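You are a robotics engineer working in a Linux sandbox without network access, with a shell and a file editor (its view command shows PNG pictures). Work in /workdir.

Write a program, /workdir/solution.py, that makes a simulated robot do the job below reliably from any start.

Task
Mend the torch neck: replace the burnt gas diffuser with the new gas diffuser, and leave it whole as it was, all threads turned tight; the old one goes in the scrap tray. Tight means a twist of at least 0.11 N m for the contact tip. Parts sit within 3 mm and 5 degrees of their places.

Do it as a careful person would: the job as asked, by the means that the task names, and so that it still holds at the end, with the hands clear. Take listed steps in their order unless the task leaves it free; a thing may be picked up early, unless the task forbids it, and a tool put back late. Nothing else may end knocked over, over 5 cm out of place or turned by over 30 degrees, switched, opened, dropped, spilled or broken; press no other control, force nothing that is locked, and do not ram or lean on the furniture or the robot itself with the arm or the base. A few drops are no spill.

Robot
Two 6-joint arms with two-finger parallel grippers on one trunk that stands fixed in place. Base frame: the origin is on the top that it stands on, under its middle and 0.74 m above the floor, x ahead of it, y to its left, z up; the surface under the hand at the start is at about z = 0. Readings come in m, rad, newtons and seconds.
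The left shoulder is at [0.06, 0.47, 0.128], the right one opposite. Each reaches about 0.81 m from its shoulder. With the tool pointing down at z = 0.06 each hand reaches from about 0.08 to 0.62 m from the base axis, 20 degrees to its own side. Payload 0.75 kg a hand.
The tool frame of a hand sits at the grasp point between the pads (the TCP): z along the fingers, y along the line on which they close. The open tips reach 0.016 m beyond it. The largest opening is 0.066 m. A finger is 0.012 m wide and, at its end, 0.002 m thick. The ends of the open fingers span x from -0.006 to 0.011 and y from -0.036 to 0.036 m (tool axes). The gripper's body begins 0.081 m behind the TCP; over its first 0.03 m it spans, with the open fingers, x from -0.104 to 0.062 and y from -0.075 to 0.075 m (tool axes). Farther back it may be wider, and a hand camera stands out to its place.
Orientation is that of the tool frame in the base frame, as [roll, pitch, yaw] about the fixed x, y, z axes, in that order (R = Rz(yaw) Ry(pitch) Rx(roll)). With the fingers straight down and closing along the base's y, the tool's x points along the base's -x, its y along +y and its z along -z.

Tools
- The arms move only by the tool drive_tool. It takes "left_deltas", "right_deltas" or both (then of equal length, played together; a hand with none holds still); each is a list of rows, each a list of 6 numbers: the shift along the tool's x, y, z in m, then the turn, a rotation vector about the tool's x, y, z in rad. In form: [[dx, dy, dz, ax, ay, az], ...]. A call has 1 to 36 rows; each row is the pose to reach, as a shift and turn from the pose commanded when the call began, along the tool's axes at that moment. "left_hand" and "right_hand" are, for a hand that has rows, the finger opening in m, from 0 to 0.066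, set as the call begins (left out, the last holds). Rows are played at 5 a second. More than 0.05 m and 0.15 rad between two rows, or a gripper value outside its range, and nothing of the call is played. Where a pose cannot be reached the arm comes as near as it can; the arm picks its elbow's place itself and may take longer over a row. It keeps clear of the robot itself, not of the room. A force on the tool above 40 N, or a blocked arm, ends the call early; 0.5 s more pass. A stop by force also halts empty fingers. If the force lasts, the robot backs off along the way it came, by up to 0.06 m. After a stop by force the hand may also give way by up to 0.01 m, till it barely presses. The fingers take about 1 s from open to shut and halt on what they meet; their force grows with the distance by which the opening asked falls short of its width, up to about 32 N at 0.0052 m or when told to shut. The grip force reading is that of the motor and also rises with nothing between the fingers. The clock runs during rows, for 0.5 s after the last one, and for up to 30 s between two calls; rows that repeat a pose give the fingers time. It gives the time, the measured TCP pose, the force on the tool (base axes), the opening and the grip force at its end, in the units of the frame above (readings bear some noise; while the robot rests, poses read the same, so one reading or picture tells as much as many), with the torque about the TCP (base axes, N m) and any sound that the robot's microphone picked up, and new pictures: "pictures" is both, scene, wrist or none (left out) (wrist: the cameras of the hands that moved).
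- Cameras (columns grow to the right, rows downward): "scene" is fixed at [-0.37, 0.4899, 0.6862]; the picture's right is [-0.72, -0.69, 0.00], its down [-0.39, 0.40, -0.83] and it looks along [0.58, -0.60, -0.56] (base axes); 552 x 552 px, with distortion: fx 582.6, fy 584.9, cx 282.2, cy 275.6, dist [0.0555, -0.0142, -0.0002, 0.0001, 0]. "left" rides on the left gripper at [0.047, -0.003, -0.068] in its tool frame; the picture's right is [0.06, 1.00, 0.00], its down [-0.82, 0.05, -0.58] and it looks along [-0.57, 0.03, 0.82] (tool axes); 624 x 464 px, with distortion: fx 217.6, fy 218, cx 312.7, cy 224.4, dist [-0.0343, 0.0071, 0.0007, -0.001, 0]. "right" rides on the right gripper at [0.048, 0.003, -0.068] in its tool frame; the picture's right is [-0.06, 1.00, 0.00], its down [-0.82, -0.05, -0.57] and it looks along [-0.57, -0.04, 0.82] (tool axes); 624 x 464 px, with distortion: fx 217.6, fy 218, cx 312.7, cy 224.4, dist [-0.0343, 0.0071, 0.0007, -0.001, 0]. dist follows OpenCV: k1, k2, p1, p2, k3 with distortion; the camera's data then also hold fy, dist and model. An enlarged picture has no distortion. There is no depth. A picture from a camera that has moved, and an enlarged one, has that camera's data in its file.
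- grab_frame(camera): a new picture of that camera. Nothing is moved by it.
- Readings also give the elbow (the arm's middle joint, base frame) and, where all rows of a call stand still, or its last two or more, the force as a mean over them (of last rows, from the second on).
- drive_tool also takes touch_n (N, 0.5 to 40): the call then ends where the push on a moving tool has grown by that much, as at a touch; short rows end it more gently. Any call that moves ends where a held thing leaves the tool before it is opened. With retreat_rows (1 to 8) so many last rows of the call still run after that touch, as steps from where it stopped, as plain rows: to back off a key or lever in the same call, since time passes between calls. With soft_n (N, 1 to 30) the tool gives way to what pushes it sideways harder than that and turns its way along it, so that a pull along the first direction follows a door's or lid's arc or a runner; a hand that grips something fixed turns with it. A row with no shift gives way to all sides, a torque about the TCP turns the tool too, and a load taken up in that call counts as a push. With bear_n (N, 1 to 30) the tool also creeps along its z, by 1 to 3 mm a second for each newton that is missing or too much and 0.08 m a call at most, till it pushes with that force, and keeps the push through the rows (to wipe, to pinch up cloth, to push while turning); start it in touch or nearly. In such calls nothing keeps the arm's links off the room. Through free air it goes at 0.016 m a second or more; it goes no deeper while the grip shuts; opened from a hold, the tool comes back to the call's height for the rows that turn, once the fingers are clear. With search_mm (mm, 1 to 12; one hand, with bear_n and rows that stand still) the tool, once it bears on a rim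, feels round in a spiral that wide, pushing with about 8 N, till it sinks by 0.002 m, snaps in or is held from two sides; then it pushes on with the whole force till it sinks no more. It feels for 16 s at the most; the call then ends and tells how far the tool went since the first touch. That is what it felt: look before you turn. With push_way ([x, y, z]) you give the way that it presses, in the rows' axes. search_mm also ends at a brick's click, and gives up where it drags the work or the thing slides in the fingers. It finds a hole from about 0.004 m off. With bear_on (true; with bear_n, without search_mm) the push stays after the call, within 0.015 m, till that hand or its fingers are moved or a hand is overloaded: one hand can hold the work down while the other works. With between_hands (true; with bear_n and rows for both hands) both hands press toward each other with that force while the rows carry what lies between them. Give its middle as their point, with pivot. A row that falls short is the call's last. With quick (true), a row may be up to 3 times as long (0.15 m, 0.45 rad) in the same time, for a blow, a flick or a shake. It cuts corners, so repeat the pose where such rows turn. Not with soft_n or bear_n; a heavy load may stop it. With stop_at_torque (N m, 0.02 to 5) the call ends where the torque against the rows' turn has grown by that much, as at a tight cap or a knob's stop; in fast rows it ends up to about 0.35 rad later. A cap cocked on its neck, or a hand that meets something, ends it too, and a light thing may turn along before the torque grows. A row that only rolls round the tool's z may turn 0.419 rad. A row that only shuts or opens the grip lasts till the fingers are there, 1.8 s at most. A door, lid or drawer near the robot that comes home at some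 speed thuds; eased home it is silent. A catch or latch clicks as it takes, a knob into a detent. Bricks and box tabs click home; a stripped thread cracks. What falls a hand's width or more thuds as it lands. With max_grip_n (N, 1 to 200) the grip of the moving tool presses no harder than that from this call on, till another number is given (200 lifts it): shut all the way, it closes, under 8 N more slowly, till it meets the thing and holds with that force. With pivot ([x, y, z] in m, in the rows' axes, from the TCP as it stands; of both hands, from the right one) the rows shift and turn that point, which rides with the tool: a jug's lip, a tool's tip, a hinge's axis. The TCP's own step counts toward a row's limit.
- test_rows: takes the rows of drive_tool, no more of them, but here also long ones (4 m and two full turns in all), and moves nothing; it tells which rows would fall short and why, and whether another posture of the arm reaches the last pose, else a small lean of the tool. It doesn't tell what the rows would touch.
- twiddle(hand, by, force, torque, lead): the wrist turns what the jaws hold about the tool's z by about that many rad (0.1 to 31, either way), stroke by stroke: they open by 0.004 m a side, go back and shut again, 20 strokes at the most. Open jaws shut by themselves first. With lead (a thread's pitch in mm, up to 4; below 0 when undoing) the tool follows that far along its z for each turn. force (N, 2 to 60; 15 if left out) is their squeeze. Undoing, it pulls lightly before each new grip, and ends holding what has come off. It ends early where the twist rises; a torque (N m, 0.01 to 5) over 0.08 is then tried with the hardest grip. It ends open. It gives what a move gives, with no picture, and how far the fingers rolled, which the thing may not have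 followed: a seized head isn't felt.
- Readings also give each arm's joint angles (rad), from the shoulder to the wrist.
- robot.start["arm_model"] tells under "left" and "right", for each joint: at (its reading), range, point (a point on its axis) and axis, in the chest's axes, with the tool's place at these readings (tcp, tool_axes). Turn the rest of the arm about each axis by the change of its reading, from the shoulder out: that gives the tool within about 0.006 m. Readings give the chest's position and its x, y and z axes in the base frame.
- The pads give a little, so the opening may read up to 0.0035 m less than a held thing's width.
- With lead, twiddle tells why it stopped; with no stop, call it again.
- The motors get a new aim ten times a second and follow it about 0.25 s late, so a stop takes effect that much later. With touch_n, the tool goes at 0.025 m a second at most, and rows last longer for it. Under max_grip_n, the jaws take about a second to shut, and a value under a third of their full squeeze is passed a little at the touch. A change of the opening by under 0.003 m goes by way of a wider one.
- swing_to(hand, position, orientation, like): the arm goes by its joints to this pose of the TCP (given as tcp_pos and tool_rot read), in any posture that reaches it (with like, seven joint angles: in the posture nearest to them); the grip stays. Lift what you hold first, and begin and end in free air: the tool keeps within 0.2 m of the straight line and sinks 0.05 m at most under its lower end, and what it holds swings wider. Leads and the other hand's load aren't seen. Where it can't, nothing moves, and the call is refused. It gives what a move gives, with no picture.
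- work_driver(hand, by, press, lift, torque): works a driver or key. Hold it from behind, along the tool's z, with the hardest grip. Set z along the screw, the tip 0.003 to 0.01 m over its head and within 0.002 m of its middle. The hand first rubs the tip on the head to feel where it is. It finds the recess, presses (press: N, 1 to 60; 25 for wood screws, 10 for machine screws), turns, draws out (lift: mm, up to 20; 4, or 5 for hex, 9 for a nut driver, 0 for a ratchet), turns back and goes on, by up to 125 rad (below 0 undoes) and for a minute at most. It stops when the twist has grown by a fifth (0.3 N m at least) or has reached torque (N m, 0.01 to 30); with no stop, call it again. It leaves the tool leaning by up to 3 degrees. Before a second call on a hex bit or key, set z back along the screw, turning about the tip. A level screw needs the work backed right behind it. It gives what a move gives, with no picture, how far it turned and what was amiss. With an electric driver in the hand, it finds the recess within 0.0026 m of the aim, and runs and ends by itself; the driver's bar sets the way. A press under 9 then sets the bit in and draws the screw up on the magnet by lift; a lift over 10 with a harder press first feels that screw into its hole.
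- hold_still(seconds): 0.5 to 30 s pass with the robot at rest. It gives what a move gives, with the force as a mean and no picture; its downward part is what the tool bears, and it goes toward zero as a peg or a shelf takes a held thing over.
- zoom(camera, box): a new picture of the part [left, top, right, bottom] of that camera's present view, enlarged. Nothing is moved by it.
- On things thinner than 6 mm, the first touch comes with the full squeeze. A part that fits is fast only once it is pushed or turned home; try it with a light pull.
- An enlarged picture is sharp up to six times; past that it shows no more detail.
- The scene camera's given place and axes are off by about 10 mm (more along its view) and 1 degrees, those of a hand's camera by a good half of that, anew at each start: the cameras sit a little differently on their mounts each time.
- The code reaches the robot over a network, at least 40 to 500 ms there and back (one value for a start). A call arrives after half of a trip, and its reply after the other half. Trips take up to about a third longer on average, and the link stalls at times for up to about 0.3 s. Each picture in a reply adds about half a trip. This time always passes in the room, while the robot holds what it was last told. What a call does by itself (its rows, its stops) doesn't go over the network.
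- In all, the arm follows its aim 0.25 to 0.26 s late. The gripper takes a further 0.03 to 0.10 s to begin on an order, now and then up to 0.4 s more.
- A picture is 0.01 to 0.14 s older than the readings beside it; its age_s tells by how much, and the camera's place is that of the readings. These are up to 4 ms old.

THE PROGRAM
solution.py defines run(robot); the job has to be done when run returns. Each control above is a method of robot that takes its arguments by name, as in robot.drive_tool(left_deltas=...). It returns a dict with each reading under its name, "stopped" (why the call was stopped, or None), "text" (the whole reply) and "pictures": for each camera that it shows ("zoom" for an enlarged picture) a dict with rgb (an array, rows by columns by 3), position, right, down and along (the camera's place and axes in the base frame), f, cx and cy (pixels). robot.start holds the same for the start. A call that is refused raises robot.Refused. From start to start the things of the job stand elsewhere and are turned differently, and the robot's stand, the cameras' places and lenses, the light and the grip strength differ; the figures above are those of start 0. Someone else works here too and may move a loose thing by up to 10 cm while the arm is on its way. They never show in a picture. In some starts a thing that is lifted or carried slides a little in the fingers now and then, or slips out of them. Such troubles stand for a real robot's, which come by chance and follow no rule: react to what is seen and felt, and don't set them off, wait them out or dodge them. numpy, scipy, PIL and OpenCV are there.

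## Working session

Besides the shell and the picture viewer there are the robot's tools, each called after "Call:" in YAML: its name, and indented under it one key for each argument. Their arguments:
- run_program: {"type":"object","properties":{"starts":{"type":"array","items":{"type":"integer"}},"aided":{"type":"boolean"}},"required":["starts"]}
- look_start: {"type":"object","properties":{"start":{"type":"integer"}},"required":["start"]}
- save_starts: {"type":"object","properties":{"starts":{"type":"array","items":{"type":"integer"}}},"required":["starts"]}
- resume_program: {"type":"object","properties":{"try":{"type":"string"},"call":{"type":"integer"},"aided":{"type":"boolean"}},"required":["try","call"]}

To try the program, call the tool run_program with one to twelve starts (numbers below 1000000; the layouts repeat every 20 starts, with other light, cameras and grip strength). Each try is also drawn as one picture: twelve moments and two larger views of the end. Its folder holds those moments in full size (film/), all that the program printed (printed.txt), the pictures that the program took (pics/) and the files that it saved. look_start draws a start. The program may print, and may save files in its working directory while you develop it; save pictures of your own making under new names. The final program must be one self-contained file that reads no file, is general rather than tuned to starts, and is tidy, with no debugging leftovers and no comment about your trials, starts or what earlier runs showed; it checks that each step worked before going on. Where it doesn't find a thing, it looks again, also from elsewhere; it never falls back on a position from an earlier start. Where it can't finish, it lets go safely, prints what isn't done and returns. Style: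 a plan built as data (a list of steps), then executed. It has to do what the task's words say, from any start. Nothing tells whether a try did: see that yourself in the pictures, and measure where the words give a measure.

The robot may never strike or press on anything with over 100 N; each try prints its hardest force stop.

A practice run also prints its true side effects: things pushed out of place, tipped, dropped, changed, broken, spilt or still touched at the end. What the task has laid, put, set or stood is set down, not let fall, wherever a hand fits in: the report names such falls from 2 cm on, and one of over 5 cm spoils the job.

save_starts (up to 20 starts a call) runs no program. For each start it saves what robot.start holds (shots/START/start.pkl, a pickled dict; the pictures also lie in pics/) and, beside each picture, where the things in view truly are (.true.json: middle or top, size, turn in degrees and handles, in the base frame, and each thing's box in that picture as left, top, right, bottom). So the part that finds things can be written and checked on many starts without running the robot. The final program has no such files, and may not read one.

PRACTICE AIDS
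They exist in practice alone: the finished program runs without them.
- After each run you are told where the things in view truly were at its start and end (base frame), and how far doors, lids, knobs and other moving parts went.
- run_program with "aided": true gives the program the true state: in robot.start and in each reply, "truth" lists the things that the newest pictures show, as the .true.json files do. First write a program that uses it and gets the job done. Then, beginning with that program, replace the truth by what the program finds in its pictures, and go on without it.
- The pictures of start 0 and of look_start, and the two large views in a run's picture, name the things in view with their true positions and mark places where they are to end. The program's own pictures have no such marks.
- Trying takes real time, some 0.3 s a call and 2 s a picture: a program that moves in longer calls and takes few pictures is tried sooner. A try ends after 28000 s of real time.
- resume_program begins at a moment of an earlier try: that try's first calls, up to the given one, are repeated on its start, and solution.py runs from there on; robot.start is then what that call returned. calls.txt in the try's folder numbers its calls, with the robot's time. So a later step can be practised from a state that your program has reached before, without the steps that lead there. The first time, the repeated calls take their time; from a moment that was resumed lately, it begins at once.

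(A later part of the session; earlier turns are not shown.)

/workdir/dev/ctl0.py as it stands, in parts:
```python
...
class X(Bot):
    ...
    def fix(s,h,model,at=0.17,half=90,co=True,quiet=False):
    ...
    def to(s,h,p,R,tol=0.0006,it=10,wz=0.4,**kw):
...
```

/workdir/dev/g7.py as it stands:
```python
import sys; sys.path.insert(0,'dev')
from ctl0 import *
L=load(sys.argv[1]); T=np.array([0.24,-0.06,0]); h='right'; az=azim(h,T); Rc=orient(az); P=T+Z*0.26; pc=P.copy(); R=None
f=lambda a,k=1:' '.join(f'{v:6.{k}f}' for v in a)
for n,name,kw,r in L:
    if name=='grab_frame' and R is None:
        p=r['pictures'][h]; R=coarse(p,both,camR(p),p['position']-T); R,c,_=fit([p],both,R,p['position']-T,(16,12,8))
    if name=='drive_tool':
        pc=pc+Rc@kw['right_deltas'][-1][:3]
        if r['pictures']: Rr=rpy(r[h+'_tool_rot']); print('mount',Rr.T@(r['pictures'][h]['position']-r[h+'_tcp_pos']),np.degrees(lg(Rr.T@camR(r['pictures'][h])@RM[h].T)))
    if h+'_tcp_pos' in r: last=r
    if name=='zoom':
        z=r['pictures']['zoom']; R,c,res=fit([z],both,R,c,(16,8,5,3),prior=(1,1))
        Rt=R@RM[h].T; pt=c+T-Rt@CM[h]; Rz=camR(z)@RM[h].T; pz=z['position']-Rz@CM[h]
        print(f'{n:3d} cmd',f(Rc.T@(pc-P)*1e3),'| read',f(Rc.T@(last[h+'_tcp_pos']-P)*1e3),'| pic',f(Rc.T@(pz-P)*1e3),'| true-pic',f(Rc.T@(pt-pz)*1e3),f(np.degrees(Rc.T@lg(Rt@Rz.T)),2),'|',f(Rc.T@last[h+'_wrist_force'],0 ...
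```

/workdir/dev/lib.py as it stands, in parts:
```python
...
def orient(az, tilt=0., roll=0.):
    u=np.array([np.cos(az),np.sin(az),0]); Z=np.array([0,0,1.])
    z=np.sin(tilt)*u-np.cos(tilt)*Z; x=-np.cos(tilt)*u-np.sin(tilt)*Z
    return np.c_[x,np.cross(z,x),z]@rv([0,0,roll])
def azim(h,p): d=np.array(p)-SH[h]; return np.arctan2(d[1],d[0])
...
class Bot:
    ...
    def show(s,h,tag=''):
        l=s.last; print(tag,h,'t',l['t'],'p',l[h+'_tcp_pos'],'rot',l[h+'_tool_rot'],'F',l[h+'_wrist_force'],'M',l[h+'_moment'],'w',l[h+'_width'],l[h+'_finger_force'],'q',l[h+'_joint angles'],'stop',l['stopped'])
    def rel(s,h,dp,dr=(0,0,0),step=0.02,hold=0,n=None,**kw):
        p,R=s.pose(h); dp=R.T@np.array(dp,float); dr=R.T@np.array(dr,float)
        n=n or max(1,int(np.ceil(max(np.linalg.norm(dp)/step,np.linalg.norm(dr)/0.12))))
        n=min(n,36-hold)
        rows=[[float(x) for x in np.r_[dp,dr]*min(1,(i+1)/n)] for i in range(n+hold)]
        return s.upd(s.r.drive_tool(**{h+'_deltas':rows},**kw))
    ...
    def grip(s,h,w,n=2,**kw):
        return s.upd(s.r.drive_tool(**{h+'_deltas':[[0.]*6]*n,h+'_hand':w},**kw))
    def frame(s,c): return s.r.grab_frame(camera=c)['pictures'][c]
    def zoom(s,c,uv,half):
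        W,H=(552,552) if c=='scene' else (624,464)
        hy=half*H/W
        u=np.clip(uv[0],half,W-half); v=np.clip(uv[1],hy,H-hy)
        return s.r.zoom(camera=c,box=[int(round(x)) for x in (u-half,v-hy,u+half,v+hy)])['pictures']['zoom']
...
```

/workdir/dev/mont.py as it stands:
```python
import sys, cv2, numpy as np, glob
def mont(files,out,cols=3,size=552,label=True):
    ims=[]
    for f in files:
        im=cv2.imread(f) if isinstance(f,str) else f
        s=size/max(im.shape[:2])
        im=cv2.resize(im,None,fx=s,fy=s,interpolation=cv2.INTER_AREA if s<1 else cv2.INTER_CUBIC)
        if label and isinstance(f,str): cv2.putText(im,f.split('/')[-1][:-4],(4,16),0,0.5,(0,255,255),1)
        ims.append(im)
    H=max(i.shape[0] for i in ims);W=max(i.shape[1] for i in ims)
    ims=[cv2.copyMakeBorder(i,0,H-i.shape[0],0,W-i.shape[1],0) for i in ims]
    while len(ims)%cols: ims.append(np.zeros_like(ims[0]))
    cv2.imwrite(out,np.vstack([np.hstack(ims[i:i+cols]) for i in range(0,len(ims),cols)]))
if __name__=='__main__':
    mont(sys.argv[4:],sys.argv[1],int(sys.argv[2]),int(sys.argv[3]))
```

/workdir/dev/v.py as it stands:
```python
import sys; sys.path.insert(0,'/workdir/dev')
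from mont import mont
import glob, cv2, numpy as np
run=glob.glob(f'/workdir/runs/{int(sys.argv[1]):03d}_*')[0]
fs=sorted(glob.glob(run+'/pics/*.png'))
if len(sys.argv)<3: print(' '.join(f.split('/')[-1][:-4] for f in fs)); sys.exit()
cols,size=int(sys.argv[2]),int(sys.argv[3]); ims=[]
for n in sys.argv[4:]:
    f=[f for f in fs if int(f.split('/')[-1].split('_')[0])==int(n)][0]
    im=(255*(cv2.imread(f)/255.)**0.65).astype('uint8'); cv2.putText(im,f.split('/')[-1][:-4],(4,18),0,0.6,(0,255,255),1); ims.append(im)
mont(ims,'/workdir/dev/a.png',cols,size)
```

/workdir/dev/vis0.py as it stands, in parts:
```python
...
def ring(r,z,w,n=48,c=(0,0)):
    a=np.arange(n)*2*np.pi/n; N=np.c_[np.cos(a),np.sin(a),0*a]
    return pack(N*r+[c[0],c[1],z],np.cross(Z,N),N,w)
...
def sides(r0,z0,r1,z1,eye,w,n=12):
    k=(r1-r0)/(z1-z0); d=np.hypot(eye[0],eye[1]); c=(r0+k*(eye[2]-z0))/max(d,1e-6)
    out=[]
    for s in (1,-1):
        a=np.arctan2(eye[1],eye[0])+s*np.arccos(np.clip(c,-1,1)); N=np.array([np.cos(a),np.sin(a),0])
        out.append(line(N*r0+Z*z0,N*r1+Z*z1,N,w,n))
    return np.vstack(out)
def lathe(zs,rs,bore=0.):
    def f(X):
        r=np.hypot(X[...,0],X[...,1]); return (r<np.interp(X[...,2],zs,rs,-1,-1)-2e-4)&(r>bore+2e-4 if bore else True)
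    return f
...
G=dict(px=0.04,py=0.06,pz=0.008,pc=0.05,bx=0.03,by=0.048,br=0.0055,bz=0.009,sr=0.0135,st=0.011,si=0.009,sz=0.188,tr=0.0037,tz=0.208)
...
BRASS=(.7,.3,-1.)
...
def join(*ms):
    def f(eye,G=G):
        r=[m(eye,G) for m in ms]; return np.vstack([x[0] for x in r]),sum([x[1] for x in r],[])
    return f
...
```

```bash
cd /workdir; python3 dev/g7.py runs/012_start15 | sed 's/   */ /g'
```

```text
 3 cmd 0.0 0.0 0.0 | read 2.7 -1.7 5.7 | pic 2.4 -0.9 5.6 | true-pic 2.2 -7.3 -3.0 -0.06 0.47 -0.66 | 18 -0 9
 5 cmd 0.0 0.0 0.0 | read 2.7 -1.7 5.7 | pic 2.4 -0.9 5.5 | true-pic 2.0 -7.2 -2.9 -0.07 0.48 -0.65 | 18 -0 9
mount [ 0.0477 0.0033 -0.0693] [-0.1306 -0.058 0.0114]
 7 cmd 0.0 0.0 0.0 | read 1.9 -1.7 5.5 | pic 2.1 -0.8 5.3 | true-pic 2.1 -7.2 -2.9 -0.06 0.47 -0.64 | 16 -0 6
mount [ 0.0478 0.0034 -0.0691] [-0.1517 -0.1076 0.0147]
 9 cmd 0.0 0.0 0.0 | read 1.7 -1.6 5.4 | pic 1.9 -0.7 5.4 | true-pic 2.1 -7.4 -3.1 -0.05 0.48 -0.66 | 15 0 6
mount [ 0.0478 0.0034 -0.0691] [-0.1568 -0.089 0.1197]
 11 cmd 0.0 0.0 0.0 | read 1.5 -1.5 5.3 | pic 1.8 -0.6 5.3 | true-pic 2.0 -7.3 -3.0 -0.05 0.48 -0.65 | 14 -0 5
 13 cmd 0.0 0.0 0.0 | read 1.2 -1.4 5.3 | pic 1.6 -0.5 5.3 | true-pic 2.1 -7.4 -3.0 -0.04 0.48 -0.66 | 13 -0 5
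 15 cmd 0.0 0.0 0.0 | read 1.1 -1.4 5.2 | pic 1.4 -0.5 5.2 | true-pic 2.1 -7.4 -3.0 -0.04 0.48 -0.65 | 12 -1 4
 17 cmd 0.0 0.0 0.0 | read 1.0 -1.3 5.2 | pic 1.1 -0.4 5.2 | true-pic 2.3 -7.3 -3.1 -0.06 0.46 -0.64 | 10 -1 4
 19 cmd -0.0 0.5 0.0 | read 0.9 -1.3 5.2 | pic 1.0 -0.4 5.2 | true-pic 2.2 -7.3 -3.0 -0.06 0.46 -0.65 | 10 -0 4
 21 cmd -0.0 1.0 0.0 | read 0.6 -1.1 5.2 | pic 0.8 -0.3 5.2 | true-pic 2.3 -7.4 -3.0 -0.06 0.46 -0.65 | 11 -0 4
 23 cmd -0.0 1.5 0.0 | read 0.5 -1.0 5.2 | pic 0.7 -0.2 5.2 | true-pic 2.3 -7.3 -3.0 -0.06 0.46 -0.65 | 9 0 2
 25 cmd -0.0 2.0 0.0 | read 0.5 0.2 5.2 | pic 0.9 0.9 5.0 | true-pic 2.0 -7.2 -2.7 -0.05 0.48 -0.65 | 4 -0 -0
 27 cmd -0.0 2.5 0.0 | read 0.4 0.5 5.3 | pic 0.8 1.2 5.1 | true-pic 2.1 -7.2 -2.8 -0.05 0.48 -0.63 | 2 -0 -2
 29 cmd -0.0 3.0 0.0 | read 0.4 1.8 5.3 | pic 0.7 2.3 5.4 | true-pic 2.1 -7.1 -3.0 -0.07 0.46 -0.62 | 4 -1 -1
 31 cmd -0.0 3.5 0.0 | read 0.4 1.9 5.4 | pic 0.6 2.5 5.5 | true-pic 2.1 -7.2 -3.0 -0.07 0.47 -0.60 | 0 -1 -2
 33 cmd -0.0 4.0 0.0 | read 0.3 3.0 5.7 | pic 0.6 3.9 5.6 | true-pic 2.1 -7.3 -3.0 -0.05 0.45 -0.66 | 4 -1 -1
 35 cmd -0.0 4.5 0.0 | read 0.4 3.1 5.8 | pic 0.5 3.9 5.7 | true-pic 2.1 -7.3 -3.0 -0.06 0.45 -0.63 | 2 -2 -2
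 37 cmd -0.0 4.0 0.0 | read 0.2 3.2 5.9 | pic 0.4 4.0 5.8 | true-pic 2.1 -7.3 -2.9 -0.06 0.46 -0.64 | -2 0 -4
 39 cmd -0.0 3.5 0.0 | read 0.1 3.1 6.1 | pic 0.3 4.0 6.0 | true-pic 2.1 -7.3 -2.9 -0.06 0.46 -0.64 | -4 0 -4
 41 cmd -0.0 3.0 0.0 | read 0.1 3.1 6.2 | pic 0.1 4.0 6.1 | true-pic 2.2 -7.3 -2.9 -0.05 0.45 -0.65 | 5 0 2
 43 cmd -0.0 2.5 0.0 | read -0.4 3.0 6.3 | pic 0.4 4.0 6.3 | true-pic 1.9 -7.4 -3.1 -0.04 0.46 -0.64 | 2 0 -0
 45 cmd -0.0 2.0 0.0 | read -0.5 2.6 6.3 | pic 0.3 3.6 6.3 | true-pic 1.9 -7.3 -3.0 -0.05 0.47 -0.61 | 13 0 7
 47 cmd -0.0 1.5 0.0 | read -0.5 2.5 6.2 | pic 0.2 3.5 6.2 | true-pic 1.9 -7.2 -3.1 -0.04 0.46 -0.64 | 11 0 5
 49 cmd -0.0 1.0 0.0 | read -0.1 2.5 6.4 | pic 0.2 3.5 6.2 | true-pic 1.8 -7.3 -3.0 -0.05 0.47 -0.61 | 3 0 -0
 51 cmd -0.0 0.5 0.0 | read -0.4 1.7 6.3 | pic -0.1 2.3 6.6 | true-pic 2.1 -7.2 -3.3 -0.04 0.49 -0.62 | 1 1 -1
 53 cmd 0.0 0.0 0.0 | read -0.4 1.6 6.4 | pic -0.1 2.2 6.7 | true-pic 2.1 -7.2 -3.3 -0.04 0.49 -0.63 | -0 1 -1
 55 cmd 0.5 -0.0 0.0 | read -0.3 0.6 6.6 | pic -0.1 1.5 6.5 | true-pic 2.1 -7.4 -2.8 -0.06 0.49 -0.62 | -0 1 -2
 57 cmd 1.0 -0.0 0.0 | read -0.3 0.5 6.7 | pic -0.1 1.4 6.6 | true-pic 2.1 -7.4 -2.8 -0.06 0.49 -0.61 | 0 2 -2
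 59 cmd 1.5 -0.0 0.0 | read -0.2 0.5 7.5 | pic 0.3 1.2 7.5 | true-pic 2.0 -7.2 -2.9 -0.06 0.48 -0.62 | -10 0 -7
 61 cmd 2.0 -0.0 0.0 | read -0.1 0.5 7.7 | pic 0.4 1.1 7.7 | true-pic 1.9 -7.2 -3.0 -0.06 0.48 -0.64 | -11 2 -7
 63 cmd 2.5 -0.0 0.0 | read 0.5 0.3 8.4 | pic 0.7 1.2 8.5 | true-pic 2.1 -7.4 -2.9 -0.07 0.47 -0.62 | -12 1 -8
 65 cmd 3.0 -0.0 0.0 | read 0.5 0.3 8.6 | pic 0.8 1.2 8.6 | true-pic 2.0 -7.3 -2.8 -0.06 0.46 -0.66 | -11 1 -7
 67 cmd 3.5 -0.0 0.0 | read 1.1 0.4 10.9 | pic 1.6 1.1 11.0 | true-pic 2.0 -7.2 -3.2 -0.08 0.49 -0.63 | -15 0 -8
 69 cmd 4.0 -0.0 0.0 | read 1.3 0.4 11.3 | pic 1.6 1.1 11.5 | true-pic 2.0 -7.2 -3.0 -0.08 0.50 -0.61 | -14 -0 -8
 71 cmd 4.5 -0.0 0.0 | read 1.6 0.5 12.6 | pic 2.1 1.3 12.6 | true-pic 1.8 -7.4 -3.0 -0.07 0.48 -0.65 | -14 -1 -6
 73 cmd 4.0 -0.0 0.0 | read 1.7 0.4 12.6 | pic 2.2 1.2 12.6 | true-pic 1.8 -7.4 -3.0 -0.08 0.49 -0.63 | -10 -0 -4
 75 cmd 3.5 -0.0 0.0 | read 1.7 0.4 12.5 | pic 2.3 1.2 12.5 | true-pic 1.8 -7.4 -3.0 -0.07 0.49 -0.65 | 4 1 4
 77 cmd 3.0 -0.0 0.0 | read 1.6 0.5 12.3 | pic 2.2 1.2 12.2 | true-pic 1.8 -7.4 -2.9 -0.07 0.49 -0.63 | 4 -0 5
 79 cmd 2.5 -0.0 0.0 | read 1.6 0.4 12.1 | pic 2.1 1.1 12.1 | true-pic 1.8 -7.3 -3.0 -0.07 0.49 -0.64 | 9 -1 8
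 81 cmd 2.0 -0.0 0.0 | read 0.8 0.1 10.4 | pic 1.0 0.9 10.2 | true-pic 2.1 -7.1 -3.1 -0.06 0.47 -0.63 | 14 1 10
 83 cmd 1.5 -0.0 0.0 | read 0.7 0.1 10.1 | pic 0.9 0.8 10.0 | true-pic 2.1 -7.1 -3.0 -0.06 0.47 -0.63 | 11 1 7
 85 cmd 1.0 -0.0 0.0 | read 0.3 0.1 8.4 | pic 0.4 0.7 8.4 | true-pic 2.0 -7.1 -3.0 -0.06 0.48 -0.63 | 17 1 10
 87 cmd 0.5 -0.0 0.0 | read 0.4 0.1 8.1 | pic 0.5 0.6 8.2 | true-pic 2.0 -7.1 -3.1 -0.05 0.46 -0.64 | 16 0 11
 89 cmd 0.0 0.0 0.0 | read 0.3 -0.0 7.9 | pic 0.5 0.6 8.0 | true-pic 2.0 -7.1 -3.0 -0.05 0.46 -0.64 | 15 1 9
 91 cmd 0.0 0.0 1.0 | read 0.2 0.0 7.8 | pic 0.3 0.5 7.9 | true-pic 2.0 -7.1 -3.0 -0.05 0.46 -0.65 | 5 1 1
 93 cmd 0.0 0.0 2.0 | read -0.8 -0.2 7.8 | pic -0.5 0.6 8.0 | true-pic 2.2 -7.2 -3.0 -0.06 0.47 -0.63 | -8 -1 -8
 95 cmd 0.0 0.0 3.0 | read -0.8 -0.2 8.1 | pic -0.5 0.6 8.3 | true-pic 2.2 -7.2 -3.0 -0.07 0.46 -0.63 | -6 -1 -8
 97 cmd 0.0 0.0 4.0 | read -0.9 -0.0 10.7 | pic -0.5 0.7 10.9 | true-pic 2.1 -7.2 -3.1 -0.06 0.48 -0.62 | -8 -0 -8
 99 cmd 0.0 0.0 5.0 | read -1.0 0.1 13.0 | pic -0.9 1.0 12.8 | true-pic 2.4 -7.4 -3.0 -0.07 0.45 -0.65 | -10 -1 -8
101 cmd 0.0 0.0 6.0 | read -1.0 0.2 13.3 | pic -1.0 1.0 13.0 | true-pic 2.4 -7.4 -2.9 -0.07 0.45 -0.66 | -9 -0 -8
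103 cmd 0.0 0.0 7.0 | read -1.0 0.1 14.7 | pic -1.0 0.7 14.9 | true-pic 2.2 -7.1 -3.2 -0.05 0.47 -0.66 | -11 -0 -8
105 cmd 0.0 0.0 8.0 | read -1.3 0.1 15.1 | pic -1.2 0.7 15.2 | true-pic 2.1 -7.2 -3.1 -0.06 0.48 -0.64 | -10 -0 -8
107 cmd 0.0 0.0 9.0 | read -1.6 0.1 16.6 | pic -1.4 0.9 16.5 | true-pic 2.2 -7.3 -2.9 -0.07 0.48 -0.64 | -10 0 -8
109 cmd 0.0 0.0 8.0 | read -1.5 0.0 16.8 | pic -1.4 0.9 16.7 | true-pic 2.2 -7.3 -2.9 -0.07 0.48 -0.63 | -10 1 -6
111 cmd 0.0 0.0 7.0 | read -1.4 -0.0 16.9 | pic -1.3 0.8 16.8 | true-pic 2.2 -7.3 -3.0 -0.07 0.47 -0.62 | 9 -0 7
113 cmd 0.0 0.0 6.0 | read -1.5 0.0 16.8 | pic -1.4 0.9 16.7 | true-pic 2.2 -7.3 -3.0 -0.07 0.47 -0.64 | 9 -0 7
115 cmd 0.0 0.0 5.0 | read -0.7 -0.1 16.4 | pic -0.3 0.5 16.6 | true-pic 1.8 -7.0 -3.1 -0.06 0.47 -0.64 | 13 0 10
117 cmd 0.0 0.0 4.0 | read -0.6 -0.1 15.4 | pic -0.3 0.7 15.1 | true-pic 2.1 -7.2 -3.0 -0.06 0.47 -0.62 | 14 0 10
119 cmd 0.0 0.0 3.0 | read 0.1 -0.0 14.5 | pic 0.3 0.7 14.5 | true-pic 1.9 -7.2 -3.1 -0.06 0.46 -0.65 | 13 1 10
121 cmd 0.0 0.0 2.0 | read -0.3 -0.1 11.8 | pic -0.1 0.9 12.0 | true-pic 2.3 -7.4 -3.1 -0.08 0.47 -0.63 | 15 0 10
123 cmd 0.0 0.0 1.0 | read -0.4 -0.1 10.0 | pic 0.2 0.9 9.9 | true-pic 2.1 -7.4 -3.0 -0.06 0.46 -0.67 | 16 1 10
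125 cmd 0.0 0.0 0.0 | read 0.1 -0.1 9.0 | pic 0.6 0.4 9.0 | true-pic 2.1 -6.9 -3.2 -0.07 0.46 -0.62 | 15 1 10
127 cmd 0.0 0.0 0.0 | read -0.0 -0.1 8.6 | pic 0.5 0.4 8.6 | true-pic 2.0 -6.9 -3.1 -0.06 0.46 -0.65 | 12 -0 9
129 cmd 0.0 0.0 0.0 | read 0.1 -0.0 8.4 | pic 0.3 0.8 8.3 | true-pic 2.2 -7.3 -3.0 -0.06 0.47 -0.65 | 10 -1 7
131 cmd 0.0 0.0 0.0 | read 0.0 0.0 8.1 | pic 0.1 0.9 7.9 | true-pic 2.2 -7.4 -2.9 -0.05 0.46 -0.68 | 9 -1 5
133 cmd 0.0 0.0 0.0 | read 0.0 0.0 7.9 | pic 0.1 0.8 7.8 | true-pic 2.2 -7.3 -3.0 -0.07 0.48 -0.62 | 8 0 5
135 cmd 0.0 0.0 0.0 | read -0.2 -0.2 7.9 | pic 0.1 0.7 7.5 | true-pic 2.1 -7.2 -2.9 -0.07 0.48 -0.63 | 7 0 4
```

```bash
cd /workdir; awk '$2>221 && $2<226' runs/010_start1/calls.txt; cat >> dev/vis0.py <<'E'
def burnt_top(eye,G=G): return np.vstack([ring(G['dr']-.0002,G['d1'],ANY,32)]),[]
def stud(eye,G=G):
    return np.vstack([sides(G['ur'],G['k1']+.002,G['ur'],G['u1']-.002,eye,BRASS,12)]),[lathe([0.15,G['u1']],[G['ur']]*2)]
E
cat > solution.py <<'E'
import sys; sys.path.insert(0,'/workdir/dev')
from ctl0 import *
def run(robot):
    T=np.array([0.24,-0.06,0.0]); b=X(robot,T); h='right'
    az=azim(h,T); u=np.array([np.cos(az),np.sin(az),0])
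    b.rel(h,Z*0.014); b.show(h)
    b.zoom(h,(312,190),70); b.frame(h)
    g='left'; al=azim(g,T); ul=np.array([np.cos(al),np.sin(al),0])
    m=join(stand,neck,burnt)
    b.fix(g,m,half=52,at=0.19); b.fix(g,m,half=52,at=0.16)
    b.rel(h,Z*0.02); b.rel(h,-u*0.17)
    for w in (0.04,0.015):
        b.grip(g,w); b.show(g); b.zoom(g,(312,205),60)
    b.grip(g,0.045)
    b.to(g,T-ul*0.03+Z*0.21,orient(al,0.55),it=3); b.fix(g,m,half=80)
    b.to(g,T+Z*0.195,orient(al,0.55),it=3); b.fix(g,m,half=80,co=False)
E
```

```text
199 222.4 s drive_tool
200 223.5 s drive_tool
201 223.7 s zoom
202 224.7 s drive_tool
203 225.9 s drive_tool
```

Call:
resume_program:
  try: "010_start1"
  call: 200
  aided: true

```text
start 1: the program ran to its end; ended at 243 s after 24 calls; force stops 0; side effects: tn tip is still touched; picture: runs/013_start1/film.png
truly, at the start (base frame, m): gas diffuser middle [0.17, -0.079, 0.012], turned -43.0 degrees; gas shroud middle [0.24, -0.06, 0.171], turned -90.0 degrees; scrap tray top [0.164, 0.15, 0.004], turned -83.0 degrees; clipboard middle [0.52, -0.5, 0.009], turned -86.0 degrees; tip block middle [0.124, -0.232, 0.01], turned -55.0 degrees
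truly, at the end (base frame, m): gas diffuser middle [0.17, -0.079, 0.012], turned -43.0 degrees; contact tip middle [0.17, -0.214, 0.239], turned 150.0 degrees; gas shroud middle [0.274, -0.192, 0.039], turned -106.0 degrees; burnt gas diffuser middle [0.24, -0.06, 0.162], turned -90.0 degrees; scrap tray top [0.164, 0.15, 0.004], turned -83.0 degrees; tip block middle [0.124, -0.232, 0.01], turned -55.0 degrees; scrap tray middle [0.164, 0.15, 0.015], turned -83.0 degrees; leaflet middle [0.535, -0.04, 0.133], turned -82.0 degrees
 right t 224.4 p [0.2402, -0.0618, 0.217] rot [-3.136, 0.009, 0.504] F [-3.1, -7.1, -8.9] M [0.19, -0.18, -0.03] w 0.0128 27.1 q [1.15, 0.309, 0.0, 1.194, 0.009, 1.642, -2.494] stop None
fix left off [ 3.814   0.5198 -1.0868] [2.234  0.6143 1.8235] res 0.25 tcp-T [-37.2329 115.9818 190.9082] z [ 0.2428 -0.638  -0.7308]
fix left off [ 3.7603  0.7374 -1.2001] [2.1754 0.583  1.8022] res 0.29 tcp-T [-37.2865 116.1994 190.795 ] z [ 0.2429 -0.6388 -0.73  ]
 left t 231.2 p [0.1993, 0.0536, 0.1925] rot [-3.138, 0.791, 1.902] F [-0.5, -1.9, 0.0] M [-0.04, -0.07, -0.06] w 0.04 0.2 q [1.25, -0.148, 0.0, 2.059, -0.009, 0.44, 0.014] stop None
 left t 233.0 p [0.2005, 0.0541, 0.1926] rot [3.134, 0.789, 1.896] F [0.7, 3.4, -1.9] M [-0.27, -0.05, -0.02] w 0.015 0.1 q [1.25, -0.148, 0.0, 2.059, -0.021, 0.442, 0.021] stop None
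  to left 2 [-0.684   0.644  -0.7992] [-0.0096 -0.2142  0.078 ]
fix left off [10.5441 -9.6532 -1.4751] [ 5.1349  2.1182 -0.4556] res 0.37 tcp-T [ -6.5803  18.6941 213.7833] z [ 0.1256 -0.4552 -0.8815]
  to left 2 [-0.2313 -0.0861  1.6793] [ 0.2543  0.0076 -0.168 ]
fix left off [ 12.5925 -11.0871  -5.0137] [ 5.8246  2.7878 -0.1227] res 0.49 tcp-T [  1.2994  -1.1395 190.4746] z [ 0.1638 -0.4838 -0.8597]
```

```bash
cd /workdir; r=$(ls -d runs/013*); python3 dev/v.py 13; python3 dev/mont.py dev/a.png 3 560 $(ls $r/pics/*zoom.png | head -1)  $(ls $r/fix*.png) $(ls $r/pics/*zoom.png | sed -n 5p)
```

```text
235_zoom 236_right 237_left 238_zoom 239_left 240_zoom 245_zoom 247_zoom 252_left 253_zoom 258_left 259_zoom
```

View /workdir/dev/a.png

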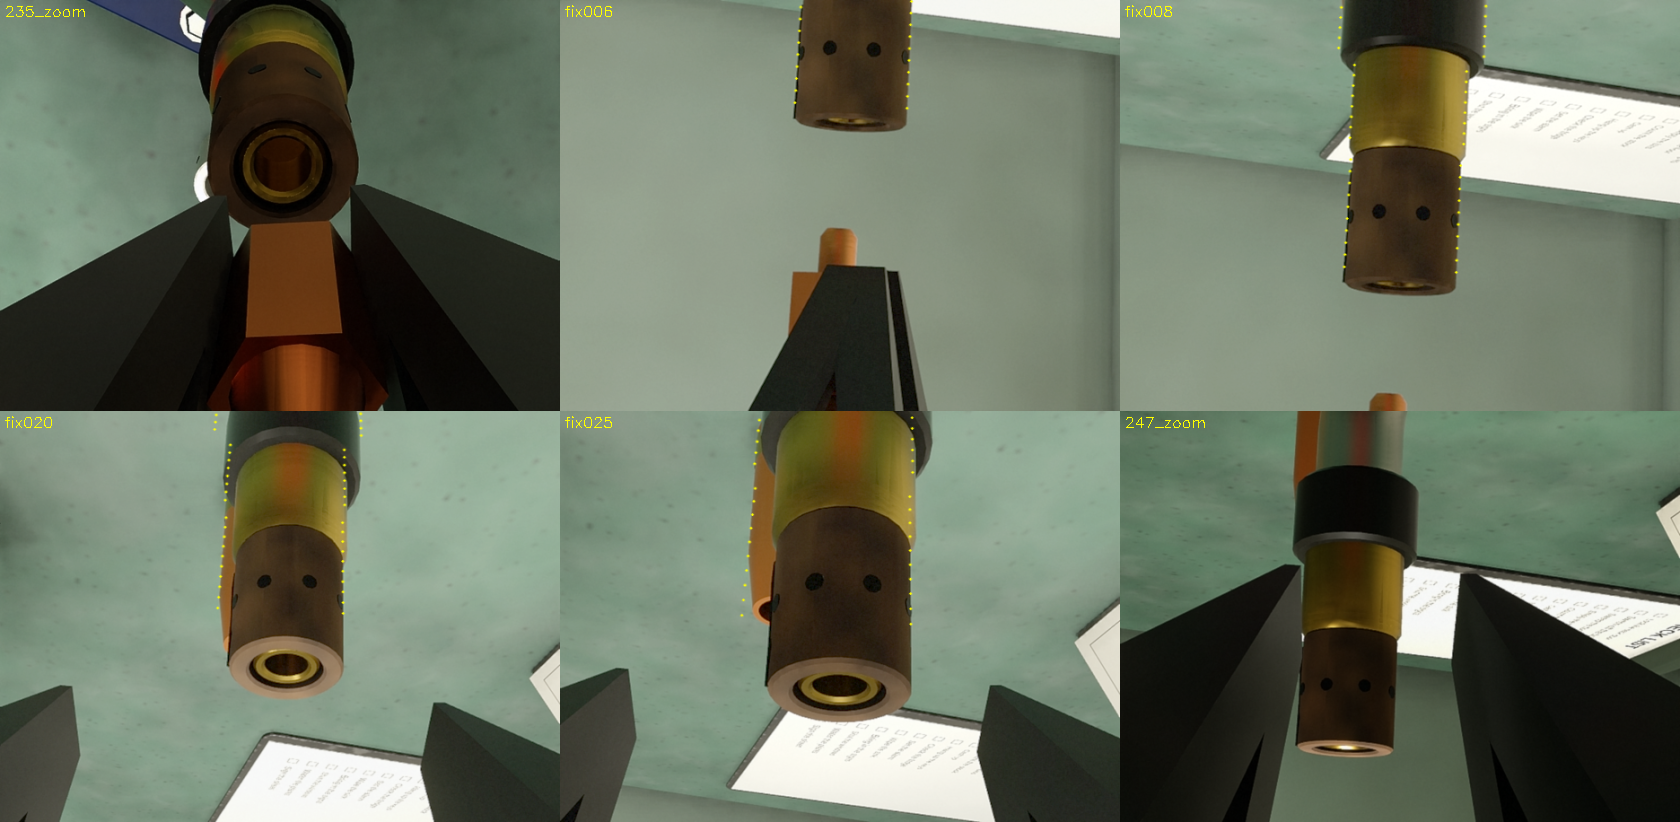

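```bash
cd /workdir; ls; ls runs; wc -l dev/*.py; cat dev/lib.py; cat dev/kin.py
```

```text
dev
pics
runs
shots
solution.py
start0
002_start1
003_start0
004_start1
005_start1
006_start1
007_start1
008_start1
009_start1
010_start1
011_start1
012_start15
013_start1
   21 dev/ba.py
   28 dev/ctl0.py
   20 dev/g1.py
   13 dev/g2.py
   12 dev/g3.py
   14 dev/g4.py
   15 dev/g5.py
   27 dev/g6.py
   15 dev/g7.py
   26 dev/kin.py
   69 dev/lib.py
   15 dev/mont.py
   17 dev/tab.py
   11 dev/v.py
  134 dev/vis0.py
  437 total
import numpy as np, pickle, os, cv2
from scipy.spatial.transform import Rotation as Rot
np.set_printoptions(precision=4, suppress=True, linewidth=200)
def rpy(r): return Rot.from_euler('xyz', r).as_matrix()
def rv(v): return Rot.from_rotvec(v).as_matrix()
def lg(R): return Rot.from_matrix(R).as_rotvec()
SH={'left':np.array([0.06,0.47,0.128]),'right':np.array([0.06,-0.47,0.128])}
def orient(az, tilt=0., roll=0.):
    u=np.array([np.cos(az),np.sin(az),0]); Z=np.array([0,0,1.])
    z=np.sin(tilt)*u-np.cos(tilt)*Z; x=-np.cos(tilt)*u-np.sin(tilt)*Z
    return np.c_[x,np.cross(z,x),z]@rv([0,0,roll])
def azim(h,p): d=np.array(p)-SH[h]; return np.arctan2(d[1],d[0])
class Log:
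    def __init__(s,robot):
        s.r=robot; s.n=0; s.start=robot.start; s.Refused=robot.Refused
        os.makedirs('log',exist_ok=True); s.save('start',{},robot.start)
    def save(s,name,kw,r):
        r=dict(r)
        r['pictures']={c:{k:(cv2.imencode('.jpg',v[:,:,::-1],[1,97])[1] if k=='rgb' else v) for k,v in p.items()} for c,p in (r.get('pictures') or {}).items()}
        with open('log/all.pkl','ab') as f: pickle.dump((s.n,name,kw,r),f)
        s.n+=1
    def __getattr__(s,name):
        def f(**kw):
            r=getattr(s.r,name)(**kw); s.save(name,kw,r); return r
        return f
def load(run):
    out=[]
    with open(f'{run}/log/all.pkl','rb') as f:
        while True:
            try: e=pickle.load(f)
            except EOFError: break
            for p in e[3]['pictures'].values(): p['rgb']=cv2.imdecode(p['rgb'],1)[:,:,::-1].copy()
            out.append(e)
    return out
def project(p,X):
    d=np.atleast_2d(X)-p['position']; x=d@p['right']/(d@p['along']); y=d@p['down']/(d@p['along'])
    if 'dist' in p:
        k1,k2,p1,p2,k3=p['dist']; r2=x*x+y*y; k=1+k1*r2+k2*r2**2
        x,y=x*k+2*p1*x*y+p2*(r2+2*x*x), y*k+p1*(r2+2*y*y)+2*p2*x*y
    return np.c_[p['cx']+p['f']*x,p['cy']+p.get('fy',p['f'])*y]
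class Bot:
    def __init__(s,robot):
        s.r=Log(robot); s.last=dict(robot.start)
    def pose(s,h): return np.array(s.last[h+'_tcp_pos']), rpy(s.last[h+'_tool_rot'])
    def upd(s,r): s.last.update(r); return r
    def show(s,h,tag=''):
        l=s.last; print(tag,h,'t',l['t'],'p',l[h+'_tcp_pos'],'rot',l[h+'_tool_rot'],'F',l[h+'_wrist_force'],'M',l[h+'_moment'],'w',l[h+'_width'],l[h+'_finger_force'],'q',l[h+'_joint angles'],'stop',l['stopped'])
    def rel(s,h,dp,dr=(0,0,0),step=0.02,hold=0,n=None,**kw):
        p,R=s.pose(h); dp=R.T@np.array(dp,float); dr=R.T@np.array(dr,float)
        n=n or max(1,int(np.ceil(max(np.linalg.norm(dp)/step,np.linalg.norm(dr)/0.12))))
        n=min(n,36-hold)
        rows=[[float(x) for x in np.r_[dp,dr]*min(1,(i+1)/n)] for i in range(n+hold)]
        return s.upd(s.r.drive_tool(**{h+'_deltas':rows},**kw))
    def go(s,h,p1,R1,it=1,**kw):
        for i in range(it):
            p,R=s.pose(h); r=s.rel(h,np.array(p1)-p,lg(R1@R.T),**kw)
            p,R=s.pose(h); print('   go err mm',(p-p1)*1e3,'deg',np.degrees(lg(R@R1.T)),r['stopped'])
        return r
    def grip(s,h,w,n=2,**kw):
        return s.upd(s.r.drive_tool(**{h+'_deltas':[[0.]*6]*n,h+'_hand':w},**kw))
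    def frame(s,c): return s.r.grab_frame(camera=c)['pictures'][c]
    def zoom(s,c,uv,half):
        W,H=(552,552) if c=='scene' else (624,464)
        hy=half*H/W
        u=np.clip(uv[0],half,W-half); v=np.clip(uv[1],hy,H-hy)
        return s.r.zoom(camera=c,box=[int(round(x)) for x in (u-half,v-hy,u+half,v+hy)])['pictures']['zoom']
def truth(r,name):
    for t in r['truth']:
        if t['name']==name and 'centre' in t: return t
from lib import *
class Chain:
    def __init__(s,start,h):
        m=start['arm_model'][h]; k=[i for i,(a,b) in enumerate(m['range']) if b>a]; s.k=k
        s.at=np.array(m['at'])[k]; s.range=np.array(m['range'])[k]; o=np.array([0,0,0.128])
        s.pt=np.array(m['point'])[k]+o; s.ax=np.array(m['axis'])[k]; s.ax/=np.linalg.norm(s.ax,axis=1)[:,None]
        s.tcp=np.array(m['tcp'])+o; U,_,V=np.linalg.svd(np.array(m['tool_axes']).T); s.R=U@V
    def fk(s,q,full=False):
        R=np.eye(3); t=np.zeros(3); P=[];A=[]
        for a,p,d in zip(s.ax,s.pt,q-s.at):
            P.append(R@p+t); A.append(R@a); D=rv(a*d); t=t+R@(p-D@p); R=R@D
        p=R@s.tcp+t; P,A=np.array(P),np.array(A); J=np.vstack([np.cross(A,p-P).T,A.T])
        return (p,R@s.R,J,P,A) if full else (p,R@s.R,J)
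    def ik(s,p,R,q):
        q=np.array(q,float)
        for i in range(30):
            p0,R0,J=s.fk(q); e=np.r_[p-p0,lg(R@R0.T)]
            if np.abs(e).max()<1e-6: break
            d=np.linalg.solve(J.T@J+1e-6*np.eye(6),J.T@e); q+=d*min(1,0.3/np.abs(d).max())
        return q
class Ideal(Chain):
    def __init__(s,h):
        s.k=[0,1,3,4,5,6]; S=SH[h]; s.at=np.zeros(6)
        s.at=np.array([0,0,np.pi/2-0.0,0,0,0])
        e=S+[0.06,0,0.3]
        s.at[1]=np.arctan2(0.06,0.3)*0; 
```

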